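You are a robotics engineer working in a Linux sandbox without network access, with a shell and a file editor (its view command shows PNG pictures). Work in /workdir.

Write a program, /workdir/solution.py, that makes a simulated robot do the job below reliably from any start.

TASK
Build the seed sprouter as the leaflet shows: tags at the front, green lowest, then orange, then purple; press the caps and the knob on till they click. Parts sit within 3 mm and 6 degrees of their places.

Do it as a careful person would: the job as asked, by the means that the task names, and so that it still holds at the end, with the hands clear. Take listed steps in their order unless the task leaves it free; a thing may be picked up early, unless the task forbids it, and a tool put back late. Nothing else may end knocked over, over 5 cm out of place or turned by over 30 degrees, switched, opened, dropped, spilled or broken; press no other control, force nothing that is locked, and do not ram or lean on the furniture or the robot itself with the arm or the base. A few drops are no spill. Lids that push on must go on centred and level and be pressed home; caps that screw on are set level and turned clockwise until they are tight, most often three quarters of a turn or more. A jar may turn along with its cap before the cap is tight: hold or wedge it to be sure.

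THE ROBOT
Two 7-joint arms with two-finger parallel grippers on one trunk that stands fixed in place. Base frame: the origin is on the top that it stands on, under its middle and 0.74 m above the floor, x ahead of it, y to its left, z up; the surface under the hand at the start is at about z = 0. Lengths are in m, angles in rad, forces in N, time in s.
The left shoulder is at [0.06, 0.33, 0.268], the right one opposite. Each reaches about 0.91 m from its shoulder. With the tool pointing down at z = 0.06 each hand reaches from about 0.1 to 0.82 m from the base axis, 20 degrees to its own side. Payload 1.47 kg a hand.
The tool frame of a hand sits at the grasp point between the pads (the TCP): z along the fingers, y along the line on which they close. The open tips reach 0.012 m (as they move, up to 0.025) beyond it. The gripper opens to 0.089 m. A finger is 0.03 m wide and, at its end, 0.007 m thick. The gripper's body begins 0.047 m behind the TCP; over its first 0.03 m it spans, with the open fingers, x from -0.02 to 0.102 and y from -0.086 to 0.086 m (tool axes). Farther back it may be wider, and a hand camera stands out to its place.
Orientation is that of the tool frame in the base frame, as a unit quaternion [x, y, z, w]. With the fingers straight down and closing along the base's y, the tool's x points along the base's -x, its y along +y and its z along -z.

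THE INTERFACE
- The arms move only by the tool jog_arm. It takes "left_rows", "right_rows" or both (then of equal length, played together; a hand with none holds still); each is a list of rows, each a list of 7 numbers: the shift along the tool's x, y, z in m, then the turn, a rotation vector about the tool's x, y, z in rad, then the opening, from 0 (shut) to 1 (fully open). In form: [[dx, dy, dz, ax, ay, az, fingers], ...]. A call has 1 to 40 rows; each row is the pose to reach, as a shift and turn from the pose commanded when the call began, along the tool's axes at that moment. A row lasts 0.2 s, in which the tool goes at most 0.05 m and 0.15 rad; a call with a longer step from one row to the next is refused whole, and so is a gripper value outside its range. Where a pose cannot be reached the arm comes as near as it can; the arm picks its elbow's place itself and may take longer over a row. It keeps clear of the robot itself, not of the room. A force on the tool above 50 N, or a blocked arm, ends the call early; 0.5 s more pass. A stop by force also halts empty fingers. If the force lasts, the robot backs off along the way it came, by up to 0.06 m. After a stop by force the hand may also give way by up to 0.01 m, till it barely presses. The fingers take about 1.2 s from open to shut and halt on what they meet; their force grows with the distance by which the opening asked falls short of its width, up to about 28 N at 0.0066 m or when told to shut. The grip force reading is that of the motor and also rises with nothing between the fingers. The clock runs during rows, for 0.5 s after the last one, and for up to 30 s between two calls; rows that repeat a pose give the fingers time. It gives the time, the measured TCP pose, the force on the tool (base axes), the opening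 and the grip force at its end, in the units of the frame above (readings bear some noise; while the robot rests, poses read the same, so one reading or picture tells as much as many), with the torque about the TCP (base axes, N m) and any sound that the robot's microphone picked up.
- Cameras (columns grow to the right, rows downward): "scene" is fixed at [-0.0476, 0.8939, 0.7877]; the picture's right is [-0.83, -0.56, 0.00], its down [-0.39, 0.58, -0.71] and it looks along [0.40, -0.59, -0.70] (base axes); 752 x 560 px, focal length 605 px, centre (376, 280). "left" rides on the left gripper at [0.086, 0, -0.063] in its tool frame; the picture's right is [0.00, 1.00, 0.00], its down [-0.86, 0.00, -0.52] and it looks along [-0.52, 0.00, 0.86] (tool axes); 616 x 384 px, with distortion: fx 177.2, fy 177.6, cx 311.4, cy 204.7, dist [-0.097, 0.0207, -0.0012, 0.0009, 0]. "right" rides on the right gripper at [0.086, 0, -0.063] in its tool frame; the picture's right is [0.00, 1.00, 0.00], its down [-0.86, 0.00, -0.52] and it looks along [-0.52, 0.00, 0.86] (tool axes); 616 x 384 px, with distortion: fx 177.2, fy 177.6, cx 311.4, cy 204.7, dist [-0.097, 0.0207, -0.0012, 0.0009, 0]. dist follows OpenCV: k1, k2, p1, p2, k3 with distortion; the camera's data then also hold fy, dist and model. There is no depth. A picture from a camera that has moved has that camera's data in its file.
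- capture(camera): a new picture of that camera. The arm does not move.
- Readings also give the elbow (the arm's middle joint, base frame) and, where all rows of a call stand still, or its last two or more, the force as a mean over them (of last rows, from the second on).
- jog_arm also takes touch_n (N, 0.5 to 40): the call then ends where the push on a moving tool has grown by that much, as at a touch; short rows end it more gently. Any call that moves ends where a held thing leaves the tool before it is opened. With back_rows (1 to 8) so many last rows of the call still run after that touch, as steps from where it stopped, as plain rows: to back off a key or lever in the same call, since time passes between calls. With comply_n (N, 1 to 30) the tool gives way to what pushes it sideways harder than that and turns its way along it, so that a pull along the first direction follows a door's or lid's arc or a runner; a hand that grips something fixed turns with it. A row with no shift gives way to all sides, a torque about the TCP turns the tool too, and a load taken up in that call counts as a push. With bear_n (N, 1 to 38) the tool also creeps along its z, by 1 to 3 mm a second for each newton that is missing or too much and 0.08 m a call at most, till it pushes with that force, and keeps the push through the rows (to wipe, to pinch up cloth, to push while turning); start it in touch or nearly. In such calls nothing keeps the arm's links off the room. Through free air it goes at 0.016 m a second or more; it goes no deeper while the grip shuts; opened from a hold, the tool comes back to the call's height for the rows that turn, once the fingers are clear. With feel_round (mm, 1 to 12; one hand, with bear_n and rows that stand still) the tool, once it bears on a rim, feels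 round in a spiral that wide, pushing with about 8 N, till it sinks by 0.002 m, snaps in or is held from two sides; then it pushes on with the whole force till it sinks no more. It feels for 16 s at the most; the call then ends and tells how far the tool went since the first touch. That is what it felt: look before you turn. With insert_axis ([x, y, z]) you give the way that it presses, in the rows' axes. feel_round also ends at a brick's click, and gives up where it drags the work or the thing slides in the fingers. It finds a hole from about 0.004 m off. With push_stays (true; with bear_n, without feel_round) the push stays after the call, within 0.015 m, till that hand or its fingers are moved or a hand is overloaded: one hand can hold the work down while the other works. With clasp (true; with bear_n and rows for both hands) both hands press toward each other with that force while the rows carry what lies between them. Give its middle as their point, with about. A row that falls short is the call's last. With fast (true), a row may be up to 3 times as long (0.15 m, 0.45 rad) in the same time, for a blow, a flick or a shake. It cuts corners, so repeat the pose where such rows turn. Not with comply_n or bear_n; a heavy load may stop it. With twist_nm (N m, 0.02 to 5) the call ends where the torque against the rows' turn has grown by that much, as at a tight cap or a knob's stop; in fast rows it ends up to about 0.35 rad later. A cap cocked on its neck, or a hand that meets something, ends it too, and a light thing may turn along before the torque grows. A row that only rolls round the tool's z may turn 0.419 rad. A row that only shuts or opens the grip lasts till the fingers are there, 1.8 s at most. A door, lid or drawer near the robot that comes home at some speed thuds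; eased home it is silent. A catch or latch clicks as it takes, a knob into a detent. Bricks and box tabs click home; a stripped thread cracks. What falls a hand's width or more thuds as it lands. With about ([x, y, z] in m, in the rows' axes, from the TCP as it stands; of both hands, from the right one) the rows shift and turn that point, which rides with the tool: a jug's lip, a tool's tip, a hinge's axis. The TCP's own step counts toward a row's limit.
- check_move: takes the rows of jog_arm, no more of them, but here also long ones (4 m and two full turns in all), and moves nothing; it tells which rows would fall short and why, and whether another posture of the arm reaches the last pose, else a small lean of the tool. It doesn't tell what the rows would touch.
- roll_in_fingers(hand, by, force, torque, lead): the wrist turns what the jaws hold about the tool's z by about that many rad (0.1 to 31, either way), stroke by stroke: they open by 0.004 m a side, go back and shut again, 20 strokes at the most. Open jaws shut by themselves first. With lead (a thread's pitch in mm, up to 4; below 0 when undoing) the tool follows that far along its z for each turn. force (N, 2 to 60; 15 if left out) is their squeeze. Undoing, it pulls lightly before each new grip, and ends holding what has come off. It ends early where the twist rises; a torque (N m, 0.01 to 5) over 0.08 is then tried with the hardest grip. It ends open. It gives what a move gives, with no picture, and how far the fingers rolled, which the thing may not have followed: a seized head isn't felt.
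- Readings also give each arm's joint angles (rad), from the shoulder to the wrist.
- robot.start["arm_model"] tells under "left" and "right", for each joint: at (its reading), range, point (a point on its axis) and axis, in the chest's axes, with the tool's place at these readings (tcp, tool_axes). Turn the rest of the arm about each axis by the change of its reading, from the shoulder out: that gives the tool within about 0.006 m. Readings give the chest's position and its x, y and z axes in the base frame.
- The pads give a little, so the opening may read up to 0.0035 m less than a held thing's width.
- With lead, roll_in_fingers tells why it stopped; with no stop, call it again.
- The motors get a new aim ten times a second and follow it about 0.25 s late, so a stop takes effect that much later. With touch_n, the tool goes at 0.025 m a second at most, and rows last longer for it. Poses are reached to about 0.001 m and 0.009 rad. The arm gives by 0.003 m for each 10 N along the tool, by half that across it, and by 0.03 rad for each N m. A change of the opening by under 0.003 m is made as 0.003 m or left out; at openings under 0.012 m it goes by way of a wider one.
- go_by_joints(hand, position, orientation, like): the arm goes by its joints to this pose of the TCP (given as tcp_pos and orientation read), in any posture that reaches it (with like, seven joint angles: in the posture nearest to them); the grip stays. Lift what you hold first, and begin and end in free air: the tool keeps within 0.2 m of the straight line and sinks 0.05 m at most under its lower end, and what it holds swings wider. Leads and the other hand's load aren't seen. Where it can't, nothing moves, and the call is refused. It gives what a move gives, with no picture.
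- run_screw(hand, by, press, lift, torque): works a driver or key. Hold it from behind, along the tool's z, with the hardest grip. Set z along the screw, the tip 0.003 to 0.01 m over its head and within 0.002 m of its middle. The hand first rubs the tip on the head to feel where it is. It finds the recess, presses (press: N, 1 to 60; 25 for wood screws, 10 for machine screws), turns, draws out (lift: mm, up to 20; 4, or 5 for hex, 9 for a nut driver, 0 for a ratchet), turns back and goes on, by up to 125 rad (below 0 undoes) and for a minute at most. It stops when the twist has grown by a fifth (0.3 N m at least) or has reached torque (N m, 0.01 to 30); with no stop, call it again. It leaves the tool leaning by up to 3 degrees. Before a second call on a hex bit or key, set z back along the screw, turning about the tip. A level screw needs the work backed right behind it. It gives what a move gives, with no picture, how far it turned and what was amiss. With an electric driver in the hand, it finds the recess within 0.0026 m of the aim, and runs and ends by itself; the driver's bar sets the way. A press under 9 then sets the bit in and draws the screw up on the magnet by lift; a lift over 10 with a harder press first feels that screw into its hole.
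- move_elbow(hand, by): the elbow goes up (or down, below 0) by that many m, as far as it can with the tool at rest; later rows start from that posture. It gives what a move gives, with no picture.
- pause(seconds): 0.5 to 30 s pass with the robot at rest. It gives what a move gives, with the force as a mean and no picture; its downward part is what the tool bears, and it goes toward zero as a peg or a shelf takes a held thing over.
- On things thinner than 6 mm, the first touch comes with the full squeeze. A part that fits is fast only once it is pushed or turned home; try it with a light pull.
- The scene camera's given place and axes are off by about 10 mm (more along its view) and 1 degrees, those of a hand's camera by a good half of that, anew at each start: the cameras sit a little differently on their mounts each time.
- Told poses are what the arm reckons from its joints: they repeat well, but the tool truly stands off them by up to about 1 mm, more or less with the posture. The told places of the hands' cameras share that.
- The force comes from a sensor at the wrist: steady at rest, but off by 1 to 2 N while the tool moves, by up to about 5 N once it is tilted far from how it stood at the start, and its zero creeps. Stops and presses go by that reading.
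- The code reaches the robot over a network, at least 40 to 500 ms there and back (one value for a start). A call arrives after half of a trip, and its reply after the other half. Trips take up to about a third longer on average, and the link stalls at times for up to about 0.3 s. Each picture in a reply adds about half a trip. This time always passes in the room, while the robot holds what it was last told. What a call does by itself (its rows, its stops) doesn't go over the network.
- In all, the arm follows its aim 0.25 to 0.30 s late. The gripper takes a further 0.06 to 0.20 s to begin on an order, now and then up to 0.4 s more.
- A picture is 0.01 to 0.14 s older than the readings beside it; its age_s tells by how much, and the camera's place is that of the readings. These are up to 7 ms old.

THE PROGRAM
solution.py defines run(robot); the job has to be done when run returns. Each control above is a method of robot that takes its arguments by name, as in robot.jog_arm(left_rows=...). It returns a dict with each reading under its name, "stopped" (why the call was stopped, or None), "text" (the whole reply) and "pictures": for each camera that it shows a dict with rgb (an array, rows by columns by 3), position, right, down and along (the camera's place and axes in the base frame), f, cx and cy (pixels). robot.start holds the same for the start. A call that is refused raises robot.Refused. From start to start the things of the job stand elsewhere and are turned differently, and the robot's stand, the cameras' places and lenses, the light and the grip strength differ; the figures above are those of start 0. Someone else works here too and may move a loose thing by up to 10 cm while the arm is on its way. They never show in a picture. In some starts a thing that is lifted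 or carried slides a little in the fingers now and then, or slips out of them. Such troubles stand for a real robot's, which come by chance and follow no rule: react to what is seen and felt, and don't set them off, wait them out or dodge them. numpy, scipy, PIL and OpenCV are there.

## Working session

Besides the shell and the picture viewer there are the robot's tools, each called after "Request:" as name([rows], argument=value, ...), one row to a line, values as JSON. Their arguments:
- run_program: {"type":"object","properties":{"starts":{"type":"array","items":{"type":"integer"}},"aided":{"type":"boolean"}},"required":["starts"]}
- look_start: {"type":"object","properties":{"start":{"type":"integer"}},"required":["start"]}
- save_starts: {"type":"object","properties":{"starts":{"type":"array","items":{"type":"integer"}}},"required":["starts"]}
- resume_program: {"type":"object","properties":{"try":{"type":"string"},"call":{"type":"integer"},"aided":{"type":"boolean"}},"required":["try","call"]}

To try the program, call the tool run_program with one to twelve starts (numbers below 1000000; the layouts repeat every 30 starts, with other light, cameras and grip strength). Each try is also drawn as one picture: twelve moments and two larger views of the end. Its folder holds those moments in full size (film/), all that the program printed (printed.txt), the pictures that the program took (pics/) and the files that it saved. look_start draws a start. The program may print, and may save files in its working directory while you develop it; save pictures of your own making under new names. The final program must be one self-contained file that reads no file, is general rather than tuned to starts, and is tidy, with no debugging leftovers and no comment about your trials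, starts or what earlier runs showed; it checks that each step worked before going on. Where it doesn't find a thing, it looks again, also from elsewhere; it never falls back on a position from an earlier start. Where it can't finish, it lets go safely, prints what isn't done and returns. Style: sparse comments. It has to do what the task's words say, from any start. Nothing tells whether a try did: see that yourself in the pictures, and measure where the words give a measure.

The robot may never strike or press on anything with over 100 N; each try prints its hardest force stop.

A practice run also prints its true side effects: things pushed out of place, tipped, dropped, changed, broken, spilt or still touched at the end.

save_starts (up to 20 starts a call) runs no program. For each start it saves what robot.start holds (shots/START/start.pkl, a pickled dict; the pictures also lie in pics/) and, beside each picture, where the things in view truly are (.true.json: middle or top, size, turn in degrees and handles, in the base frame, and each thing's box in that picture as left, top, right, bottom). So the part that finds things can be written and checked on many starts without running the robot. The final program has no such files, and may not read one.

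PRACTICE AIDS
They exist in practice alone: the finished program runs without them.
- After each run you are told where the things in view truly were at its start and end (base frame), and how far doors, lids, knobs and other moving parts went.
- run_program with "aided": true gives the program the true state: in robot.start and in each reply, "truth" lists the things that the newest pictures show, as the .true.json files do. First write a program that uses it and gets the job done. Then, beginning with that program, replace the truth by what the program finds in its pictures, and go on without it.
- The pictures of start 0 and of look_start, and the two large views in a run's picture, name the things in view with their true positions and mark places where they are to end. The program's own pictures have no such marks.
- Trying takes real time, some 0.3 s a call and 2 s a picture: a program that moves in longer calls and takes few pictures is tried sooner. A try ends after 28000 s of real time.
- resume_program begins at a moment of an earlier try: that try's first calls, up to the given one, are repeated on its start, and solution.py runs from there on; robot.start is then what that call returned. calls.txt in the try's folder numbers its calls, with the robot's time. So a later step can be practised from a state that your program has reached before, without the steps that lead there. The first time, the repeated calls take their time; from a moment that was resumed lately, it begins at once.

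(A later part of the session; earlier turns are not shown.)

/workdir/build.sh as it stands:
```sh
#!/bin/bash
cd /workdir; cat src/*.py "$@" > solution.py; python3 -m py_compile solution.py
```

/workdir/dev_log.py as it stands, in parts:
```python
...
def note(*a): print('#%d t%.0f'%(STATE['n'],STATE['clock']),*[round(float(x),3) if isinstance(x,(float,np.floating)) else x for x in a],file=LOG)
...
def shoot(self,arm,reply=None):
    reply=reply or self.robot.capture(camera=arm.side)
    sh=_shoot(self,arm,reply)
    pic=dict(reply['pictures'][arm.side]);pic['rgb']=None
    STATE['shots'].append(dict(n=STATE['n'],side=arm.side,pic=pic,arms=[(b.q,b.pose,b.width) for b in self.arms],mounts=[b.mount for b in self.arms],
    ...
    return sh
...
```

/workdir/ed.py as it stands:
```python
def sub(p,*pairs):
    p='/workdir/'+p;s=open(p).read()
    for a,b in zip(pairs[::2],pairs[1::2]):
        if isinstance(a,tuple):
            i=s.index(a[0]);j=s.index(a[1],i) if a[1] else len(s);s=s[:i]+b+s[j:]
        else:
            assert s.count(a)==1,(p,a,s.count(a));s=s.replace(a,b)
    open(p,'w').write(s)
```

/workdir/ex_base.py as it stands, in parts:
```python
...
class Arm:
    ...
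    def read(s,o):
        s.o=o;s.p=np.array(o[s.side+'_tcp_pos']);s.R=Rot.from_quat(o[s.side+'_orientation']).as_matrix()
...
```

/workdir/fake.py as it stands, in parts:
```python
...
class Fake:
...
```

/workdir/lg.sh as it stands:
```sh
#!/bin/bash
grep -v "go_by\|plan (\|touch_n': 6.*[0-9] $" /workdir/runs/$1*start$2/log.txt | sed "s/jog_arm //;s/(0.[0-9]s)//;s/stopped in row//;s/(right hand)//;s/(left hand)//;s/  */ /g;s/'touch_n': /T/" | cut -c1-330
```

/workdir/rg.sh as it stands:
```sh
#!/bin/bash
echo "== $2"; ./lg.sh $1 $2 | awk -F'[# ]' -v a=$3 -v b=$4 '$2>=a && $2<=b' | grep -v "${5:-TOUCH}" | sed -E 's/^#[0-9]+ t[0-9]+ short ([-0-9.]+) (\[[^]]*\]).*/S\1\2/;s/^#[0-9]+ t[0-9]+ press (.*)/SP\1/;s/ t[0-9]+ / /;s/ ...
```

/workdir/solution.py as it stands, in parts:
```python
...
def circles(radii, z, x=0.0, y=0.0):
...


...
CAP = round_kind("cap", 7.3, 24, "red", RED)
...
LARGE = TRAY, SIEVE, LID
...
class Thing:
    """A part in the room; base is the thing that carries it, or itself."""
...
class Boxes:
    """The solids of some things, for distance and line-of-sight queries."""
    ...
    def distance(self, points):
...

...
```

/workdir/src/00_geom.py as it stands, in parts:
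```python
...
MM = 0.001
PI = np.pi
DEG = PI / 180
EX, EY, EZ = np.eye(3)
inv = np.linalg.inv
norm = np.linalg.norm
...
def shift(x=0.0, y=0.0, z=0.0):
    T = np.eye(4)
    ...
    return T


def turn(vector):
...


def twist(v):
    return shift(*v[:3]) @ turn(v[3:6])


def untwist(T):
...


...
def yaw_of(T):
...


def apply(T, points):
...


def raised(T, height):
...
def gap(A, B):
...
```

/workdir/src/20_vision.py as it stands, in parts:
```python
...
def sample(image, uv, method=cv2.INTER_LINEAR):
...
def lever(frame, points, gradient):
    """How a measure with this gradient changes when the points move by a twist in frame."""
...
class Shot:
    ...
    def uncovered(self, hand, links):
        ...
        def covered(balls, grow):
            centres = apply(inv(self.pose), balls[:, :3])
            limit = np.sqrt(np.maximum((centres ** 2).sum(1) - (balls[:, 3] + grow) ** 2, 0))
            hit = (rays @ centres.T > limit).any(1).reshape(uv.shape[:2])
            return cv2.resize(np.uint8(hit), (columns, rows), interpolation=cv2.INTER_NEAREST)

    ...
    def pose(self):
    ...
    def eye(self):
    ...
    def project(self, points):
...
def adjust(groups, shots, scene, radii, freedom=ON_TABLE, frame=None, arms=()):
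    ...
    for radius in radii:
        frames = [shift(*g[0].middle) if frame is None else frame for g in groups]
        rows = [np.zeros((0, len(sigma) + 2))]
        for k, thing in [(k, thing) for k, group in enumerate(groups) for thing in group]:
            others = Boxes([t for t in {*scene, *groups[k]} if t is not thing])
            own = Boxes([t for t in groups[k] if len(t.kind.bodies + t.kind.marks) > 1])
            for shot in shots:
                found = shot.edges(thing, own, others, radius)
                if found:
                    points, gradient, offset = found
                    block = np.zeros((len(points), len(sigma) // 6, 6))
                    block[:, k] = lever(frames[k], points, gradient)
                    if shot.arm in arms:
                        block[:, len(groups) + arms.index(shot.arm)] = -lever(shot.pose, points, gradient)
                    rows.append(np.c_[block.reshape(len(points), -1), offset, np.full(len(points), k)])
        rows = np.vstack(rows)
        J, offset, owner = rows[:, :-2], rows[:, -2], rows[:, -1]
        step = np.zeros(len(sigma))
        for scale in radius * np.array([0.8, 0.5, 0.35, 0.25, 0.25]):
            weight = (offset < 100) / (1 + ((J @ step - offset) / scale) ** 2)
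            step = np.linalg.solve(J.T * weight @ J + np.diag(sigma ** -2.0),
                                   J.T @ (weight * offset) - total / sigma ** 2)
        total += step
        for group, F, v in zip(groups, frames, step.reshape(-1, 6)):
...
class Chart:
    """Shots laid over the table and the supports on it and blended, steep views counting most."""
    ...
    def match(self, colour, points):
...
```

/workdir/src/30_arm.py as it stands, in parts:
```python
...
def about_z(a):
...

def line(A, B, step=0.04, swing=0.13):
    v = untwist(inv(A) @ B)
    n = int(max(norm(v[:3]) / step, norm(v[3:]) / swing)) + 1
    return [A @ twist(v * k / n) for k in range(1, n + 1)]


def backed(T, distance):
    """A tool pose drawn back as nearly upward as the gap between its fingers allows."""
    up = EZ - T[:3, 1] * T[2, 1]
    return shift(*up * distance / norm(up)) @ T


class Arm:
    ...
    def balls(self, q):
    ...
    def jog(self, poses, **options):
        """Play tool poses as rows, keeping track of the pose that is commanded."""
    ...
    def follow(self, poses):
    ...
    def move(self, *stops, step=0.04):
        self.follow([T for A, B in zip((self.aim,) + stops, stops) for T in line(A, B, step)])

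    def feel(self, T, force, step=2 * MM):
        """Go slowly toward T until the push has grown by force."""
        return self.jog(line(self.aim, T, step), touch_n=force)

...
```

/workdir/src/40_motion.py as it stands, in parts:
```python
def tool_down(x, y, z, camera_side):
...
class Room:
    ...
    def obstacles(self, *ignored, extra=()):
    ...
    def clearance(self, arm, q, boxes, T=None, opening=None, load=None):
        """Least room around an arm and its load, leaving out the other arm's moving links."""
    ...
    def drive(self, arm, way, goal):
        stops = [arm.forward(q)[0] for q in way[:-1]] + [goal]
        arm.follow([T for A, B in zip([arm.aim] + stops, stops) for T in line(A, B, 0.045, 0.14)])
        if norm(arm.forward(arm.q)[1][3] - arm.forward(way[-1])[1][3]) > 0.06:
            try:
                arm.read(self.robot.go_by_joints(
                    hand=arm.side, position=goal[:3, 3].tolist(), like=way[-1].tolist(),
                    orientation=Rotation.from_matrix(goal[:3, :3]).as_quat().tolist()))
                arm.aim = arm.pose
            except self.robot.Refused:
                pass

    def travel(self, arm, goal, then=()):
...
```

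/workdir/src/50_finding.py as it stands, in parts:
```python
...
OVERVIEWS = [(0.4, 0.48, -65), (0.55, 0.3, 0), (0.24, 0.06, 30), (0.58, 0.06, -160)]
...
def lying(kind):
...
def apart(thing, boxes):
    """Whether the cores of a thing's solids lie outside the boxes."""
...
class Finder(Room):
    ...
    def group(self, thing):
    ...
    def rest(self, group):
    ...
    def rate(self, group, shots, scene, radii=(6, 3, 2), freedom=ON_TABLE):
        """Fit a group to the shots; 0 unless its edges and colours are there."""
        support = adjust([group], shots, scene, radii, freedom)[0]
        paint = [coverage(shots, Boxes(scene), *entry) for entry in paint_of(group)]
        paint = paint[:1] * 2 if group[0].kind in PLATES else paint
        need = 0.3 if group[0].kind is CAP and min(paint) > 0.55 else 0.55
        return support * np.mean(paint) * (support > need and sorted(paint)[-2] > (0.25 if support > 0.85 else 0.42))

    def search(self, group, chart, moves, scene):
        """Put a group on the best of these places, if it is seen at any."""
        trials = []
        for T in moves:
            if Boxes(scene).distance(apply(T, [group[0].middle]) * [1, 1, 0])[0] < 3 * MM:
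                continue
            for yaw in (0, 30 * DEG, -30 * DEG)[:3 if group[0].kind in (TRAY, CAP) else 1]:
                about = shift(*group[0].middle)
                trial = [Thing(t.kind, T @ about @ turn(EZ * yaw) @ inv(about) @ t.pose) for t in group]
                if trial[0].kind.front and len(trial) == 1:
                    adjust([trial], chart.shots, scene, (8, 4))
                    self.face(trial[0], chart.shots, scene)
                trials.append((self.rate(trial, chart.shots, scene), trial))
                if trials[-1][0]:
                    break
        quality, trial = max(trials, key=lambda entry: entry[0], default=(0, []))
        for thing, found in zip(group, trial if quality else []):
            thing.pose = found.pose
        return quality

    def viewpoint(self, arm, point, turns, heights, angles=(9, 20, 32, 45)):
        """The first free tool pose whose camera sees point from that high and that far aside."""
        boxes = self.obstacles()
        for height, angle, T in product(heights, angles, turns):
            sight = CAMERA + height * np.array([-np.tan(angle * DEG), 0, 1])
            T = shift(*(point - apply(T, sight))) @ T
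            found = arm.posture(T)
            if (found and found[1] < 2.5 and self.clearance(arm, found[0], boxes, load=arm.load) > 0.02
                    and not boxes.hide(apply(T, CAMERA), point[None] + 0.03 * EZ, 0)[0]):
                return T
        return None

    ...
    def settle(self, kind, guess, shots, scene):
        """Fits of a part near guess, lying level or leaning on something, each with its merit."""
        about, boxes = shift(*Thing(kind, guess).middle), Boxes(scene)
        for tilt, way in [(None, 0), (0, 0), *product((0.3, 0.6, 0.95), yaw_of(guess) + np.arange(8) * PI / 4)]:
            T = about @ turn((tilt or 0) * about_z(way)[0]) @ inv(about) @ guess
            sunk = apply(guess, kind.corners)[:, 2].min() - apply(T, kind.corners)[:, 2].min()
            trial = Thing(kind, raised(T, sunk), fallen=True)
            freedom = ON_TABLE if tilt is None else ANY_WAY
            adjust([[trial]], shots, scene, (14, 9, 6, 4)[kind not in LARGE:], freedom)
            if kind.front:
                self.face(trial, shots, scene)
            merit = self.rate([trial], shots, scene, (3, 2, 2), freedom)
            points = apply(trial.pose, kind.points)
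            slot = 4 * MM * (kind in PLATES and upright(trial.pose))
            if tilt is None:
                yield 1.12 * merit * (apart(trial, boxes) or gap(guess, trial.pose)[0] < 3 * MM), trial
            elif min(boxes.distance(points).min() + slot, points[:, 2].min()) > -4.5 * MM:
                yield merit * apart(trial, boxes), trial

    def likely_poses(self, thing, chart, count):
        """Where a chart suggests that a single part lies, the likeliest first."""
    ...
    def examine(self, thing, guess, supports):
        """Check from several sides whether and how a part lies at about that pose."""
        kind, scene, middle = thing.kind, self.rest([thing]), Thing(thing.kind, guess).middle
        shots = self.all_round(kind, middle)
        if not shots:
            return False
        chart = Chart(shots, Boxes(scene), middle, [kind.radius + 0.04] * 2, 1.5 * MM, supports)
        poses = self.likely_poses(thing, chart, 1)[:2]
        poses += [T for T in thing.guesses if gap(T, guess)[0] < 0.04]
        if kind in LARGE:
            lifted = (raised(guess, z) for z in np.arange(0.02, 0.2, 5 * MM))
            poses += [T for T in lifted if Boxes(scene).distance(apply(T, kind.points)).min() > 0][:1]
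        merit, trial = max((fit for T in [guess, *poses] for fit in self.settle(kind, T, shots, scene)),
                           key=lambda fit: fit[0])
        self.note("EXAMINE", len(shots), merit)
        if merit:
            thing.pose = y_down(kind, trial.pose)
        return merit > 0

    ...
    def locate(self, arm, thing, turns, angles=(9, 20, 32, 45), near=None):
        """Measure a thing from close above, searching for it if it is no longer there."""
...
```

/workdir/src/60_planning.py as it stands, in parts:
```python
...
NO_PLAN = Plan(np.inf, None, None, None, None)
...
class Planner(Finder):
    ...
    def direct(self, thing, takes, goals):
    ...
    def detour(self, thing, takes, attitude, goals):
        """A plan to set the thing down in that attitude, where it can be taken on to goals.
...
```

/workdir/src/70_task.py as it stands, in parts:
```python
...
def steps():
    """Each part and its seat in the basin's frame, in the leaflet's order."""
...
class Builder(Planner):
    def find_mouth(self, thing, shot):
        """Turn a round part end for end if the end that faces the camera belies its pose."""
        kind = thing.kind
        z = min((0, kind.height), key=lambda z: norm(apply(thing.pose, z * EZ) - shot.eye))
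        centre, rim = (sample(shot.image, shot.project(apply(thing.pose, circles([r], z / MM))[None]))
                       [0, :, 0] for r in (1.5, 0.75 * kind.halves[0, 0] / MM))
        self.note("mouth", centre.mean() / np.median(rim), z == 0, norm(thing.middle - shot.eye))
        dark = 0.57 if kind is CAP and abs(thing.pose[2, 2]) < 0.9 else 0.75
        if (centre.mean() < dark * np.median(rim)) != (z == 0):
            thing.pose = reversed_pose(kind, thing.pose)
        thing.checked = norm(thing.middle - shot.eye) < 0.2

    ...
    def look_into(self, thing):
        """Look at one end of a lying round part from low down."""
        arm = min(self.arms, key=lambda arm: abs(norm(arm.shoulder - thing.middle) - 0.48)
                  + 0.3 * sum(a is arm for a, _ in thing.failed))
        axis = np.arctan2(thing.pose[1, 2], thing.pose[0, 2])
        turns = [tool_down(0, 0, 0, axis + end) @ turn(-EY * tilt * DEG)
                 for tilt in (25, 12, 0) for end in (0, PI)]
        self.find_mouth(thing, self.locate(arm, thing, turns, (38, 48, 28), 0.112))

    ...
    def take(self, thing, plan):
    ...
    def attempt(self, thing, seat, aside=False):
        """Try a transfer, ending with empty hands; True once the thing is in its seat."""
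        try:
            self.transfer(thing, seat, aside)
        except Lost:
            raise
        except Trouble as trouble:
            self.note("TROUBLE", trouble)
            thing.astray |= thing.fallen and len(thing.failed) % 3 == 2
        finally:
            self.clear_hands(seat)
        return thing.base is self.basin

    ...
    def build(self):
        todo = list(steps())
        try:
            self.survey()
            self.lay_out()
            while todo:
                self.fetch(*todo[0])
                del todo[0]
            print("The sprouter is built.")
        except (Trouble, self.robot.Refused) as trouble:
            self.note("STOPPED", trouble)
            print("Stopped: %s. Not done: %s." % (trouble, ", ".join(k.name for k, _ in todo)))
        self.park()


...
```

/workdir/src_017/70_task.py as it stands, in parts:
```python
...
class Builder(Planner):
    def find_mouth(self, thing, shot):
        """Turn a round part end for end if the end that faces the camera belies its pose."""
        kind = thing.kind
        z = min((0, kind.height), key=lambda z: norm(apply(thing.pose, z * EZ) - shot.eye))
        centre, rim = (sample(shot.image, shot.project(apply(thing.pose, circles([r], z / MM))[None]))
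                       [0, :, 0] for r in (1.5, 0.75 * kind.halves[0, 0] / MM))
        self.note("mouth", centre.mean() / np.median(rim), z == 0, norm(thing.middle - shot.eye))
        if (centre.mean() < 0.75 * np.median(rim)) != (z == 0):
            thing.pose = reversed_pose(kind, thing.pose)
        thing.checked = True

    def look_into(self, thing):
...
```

Request:
resume_program(try="025_start51", call=582)

```text
start 51: the program ran to its end; ended at 1772 s after 95 calls; force stops 0; side effects: none; picture: runs/030_start51/film.png
truly, at the start (base frame, m): sprouter basin middle [0.367, 0.142, 0.023], turned -91.0 degrees; sprouting tray middle [0.327, 0.296, 0.021], turned -88.0 degrees; seed sieve middle [0.197, 0.107, 0.014], turned -58.0 degrees; sieve divider middle [0.457, -0.274, 0.017], turned -75.0 degrees; mung tag middle [0.511, -0.169, 0.019], turned -75.0 degrees; sprouting tray middle [0.507, 0.352, 0.021], turned -4.0 degrees; seed sieve middle [0.5, -0.038, 0.014], turned -166.0 degrees; sieve divider middle [0.495, -0.263, 0.017], turned -75.0 degrees; lentil tag middle [0.434, -0.19, 0.019], turned -75.0 degrees; seed sieve middle [0.302, -0.089, 0.014], turned -83.0 degrees; sieve divider middle [0.534, -0.253, 0.017], turned -75.0 degrees; radish tag middle [0.472, -0.179, 0.019], turned -75.0 degrees; sprouting tray middle [0.266, 0.5, 0.021], turned -66.0 degrees; sprouter lid middle [0.486, 0.549, 0.013], turned 165.0 degrees; siphon cap middle [0.273, -0.003, 0.008], turned -167.0 degrees; siphon cap middle [0.149, 0.308, 0.008], turned 89.0 degrees
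truly, at the end (base frame, m): sprouter basin middle [0.367, 0.143, 0.023], turned -91.0 degrees; sprouting tray middle [0.355, 0.142, 0.06], turned -91.0 degrees; seed sieve middle [0.367, 0.142, 0.057], turned -91.0 degrees; mung tag middle [0.289, 0.144, 0.064], turned -91.0 degrees; sprouting tray middle [0.355, 0.143, 0.095], turned -91.0 degrees; seed sieve middle [0.368, 0.143, 0.092], turned -91.0 degrees; lentil tag middle [0.29, 0.144, 0.099], turned -91.0 degrees; seed sieve middle [0.368, 0.143, 0.127], turned -91.0 degrees; sieve divider middle [0.368, 0.143, 0.095], turned 89.0 degrees; radish tag middle [0.474, -0.179, 0.019], turned -75.0 degrees; sprouting tray middle [0.355, 0.143, 0.13], turned -91.0 degrees; sprouter lid middle [0.486, 0.549, 0.013], turned 165.0 degrees; siphon cap middle [0.149, 0.308, 0.008], turned 89.0 degrees; lid knob middle [0.157, -0.022, 0.012], turned -170.0 degrees
```

```bash
cd /workdir && ./rg.sh 030 51 0 900 "rate\|looks" | cut -c1-230 | head -40
```

```text
== 51
#588 FELL [148.61 294.43 7.3 ]
#590 overlook 0.148 0.306 
#592 EXAMINE 1 0.934
#592 find_part [149. 307. 7.] tilt 90 (2.7s)
#596 FELL [149.12 295.19 7.3 ]
#598 overlook 0.149 0.307 
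#600 EXAMINE 1 0.917
#600 find_part [149. 307. 7.] tilt 90 (3.1s)
#604 FELL [148.91 294.65 7.3 ]
#606 overlook 0.149 0.307 
#608 EXAMINE 1 0.953
#608 find_part [149. 307. 7.] tilt 90 (2.8s)
#610 TROUBLE the cap cannot be made out
#614 FELL [148.96 295.34 7.3 ]
#616 overlook 0.149 0.307 
#618 EXAMINE 1 0.937
#618 find_part [149. 307. 7.] tilt 90 (2.5s)
#622 FELL [149.11 295.47 7.3 ]
#624 overlook 0.149 0.307 
#626 EXAMINE 1 0.931
#626 find_part [149. 307. 7.] tilt 90 (2.9s)
#630 FELL [148.91 295.05 7.3 ]
#632 overlook 0.149 0.307 
#634 EXAMINE 1 0.955
#634 find_part [149. 307. 7.] tilt 90 (2.8s)
#636 TROUBLE the cap cannot be made out
#640 FELL [148.69 295.39 7.3 ]
#642 overlook 0.149 0.307 
#644 EXAMINE 1 0.927
#644 find_part [149. 307. 7.] tilt 90 (2.7s)
#648 FELL [148.96 294.8 7.3 ]
#650 overlook 0.149 0.307 
#652 EXAMINE 1 0.921
#652 find_part [149. 307. 7.] tilt 90 (2.8s)
#654 mouth 0.634 True 0.236
#654 plan cap left 6.074 False [ 0.26 -0.02 0.01]
#656 seen 0.996 0.031
#658 refine cap 0.0 [-0. 0. 0.]
#658 TROUBLE the cap is not where it was
```

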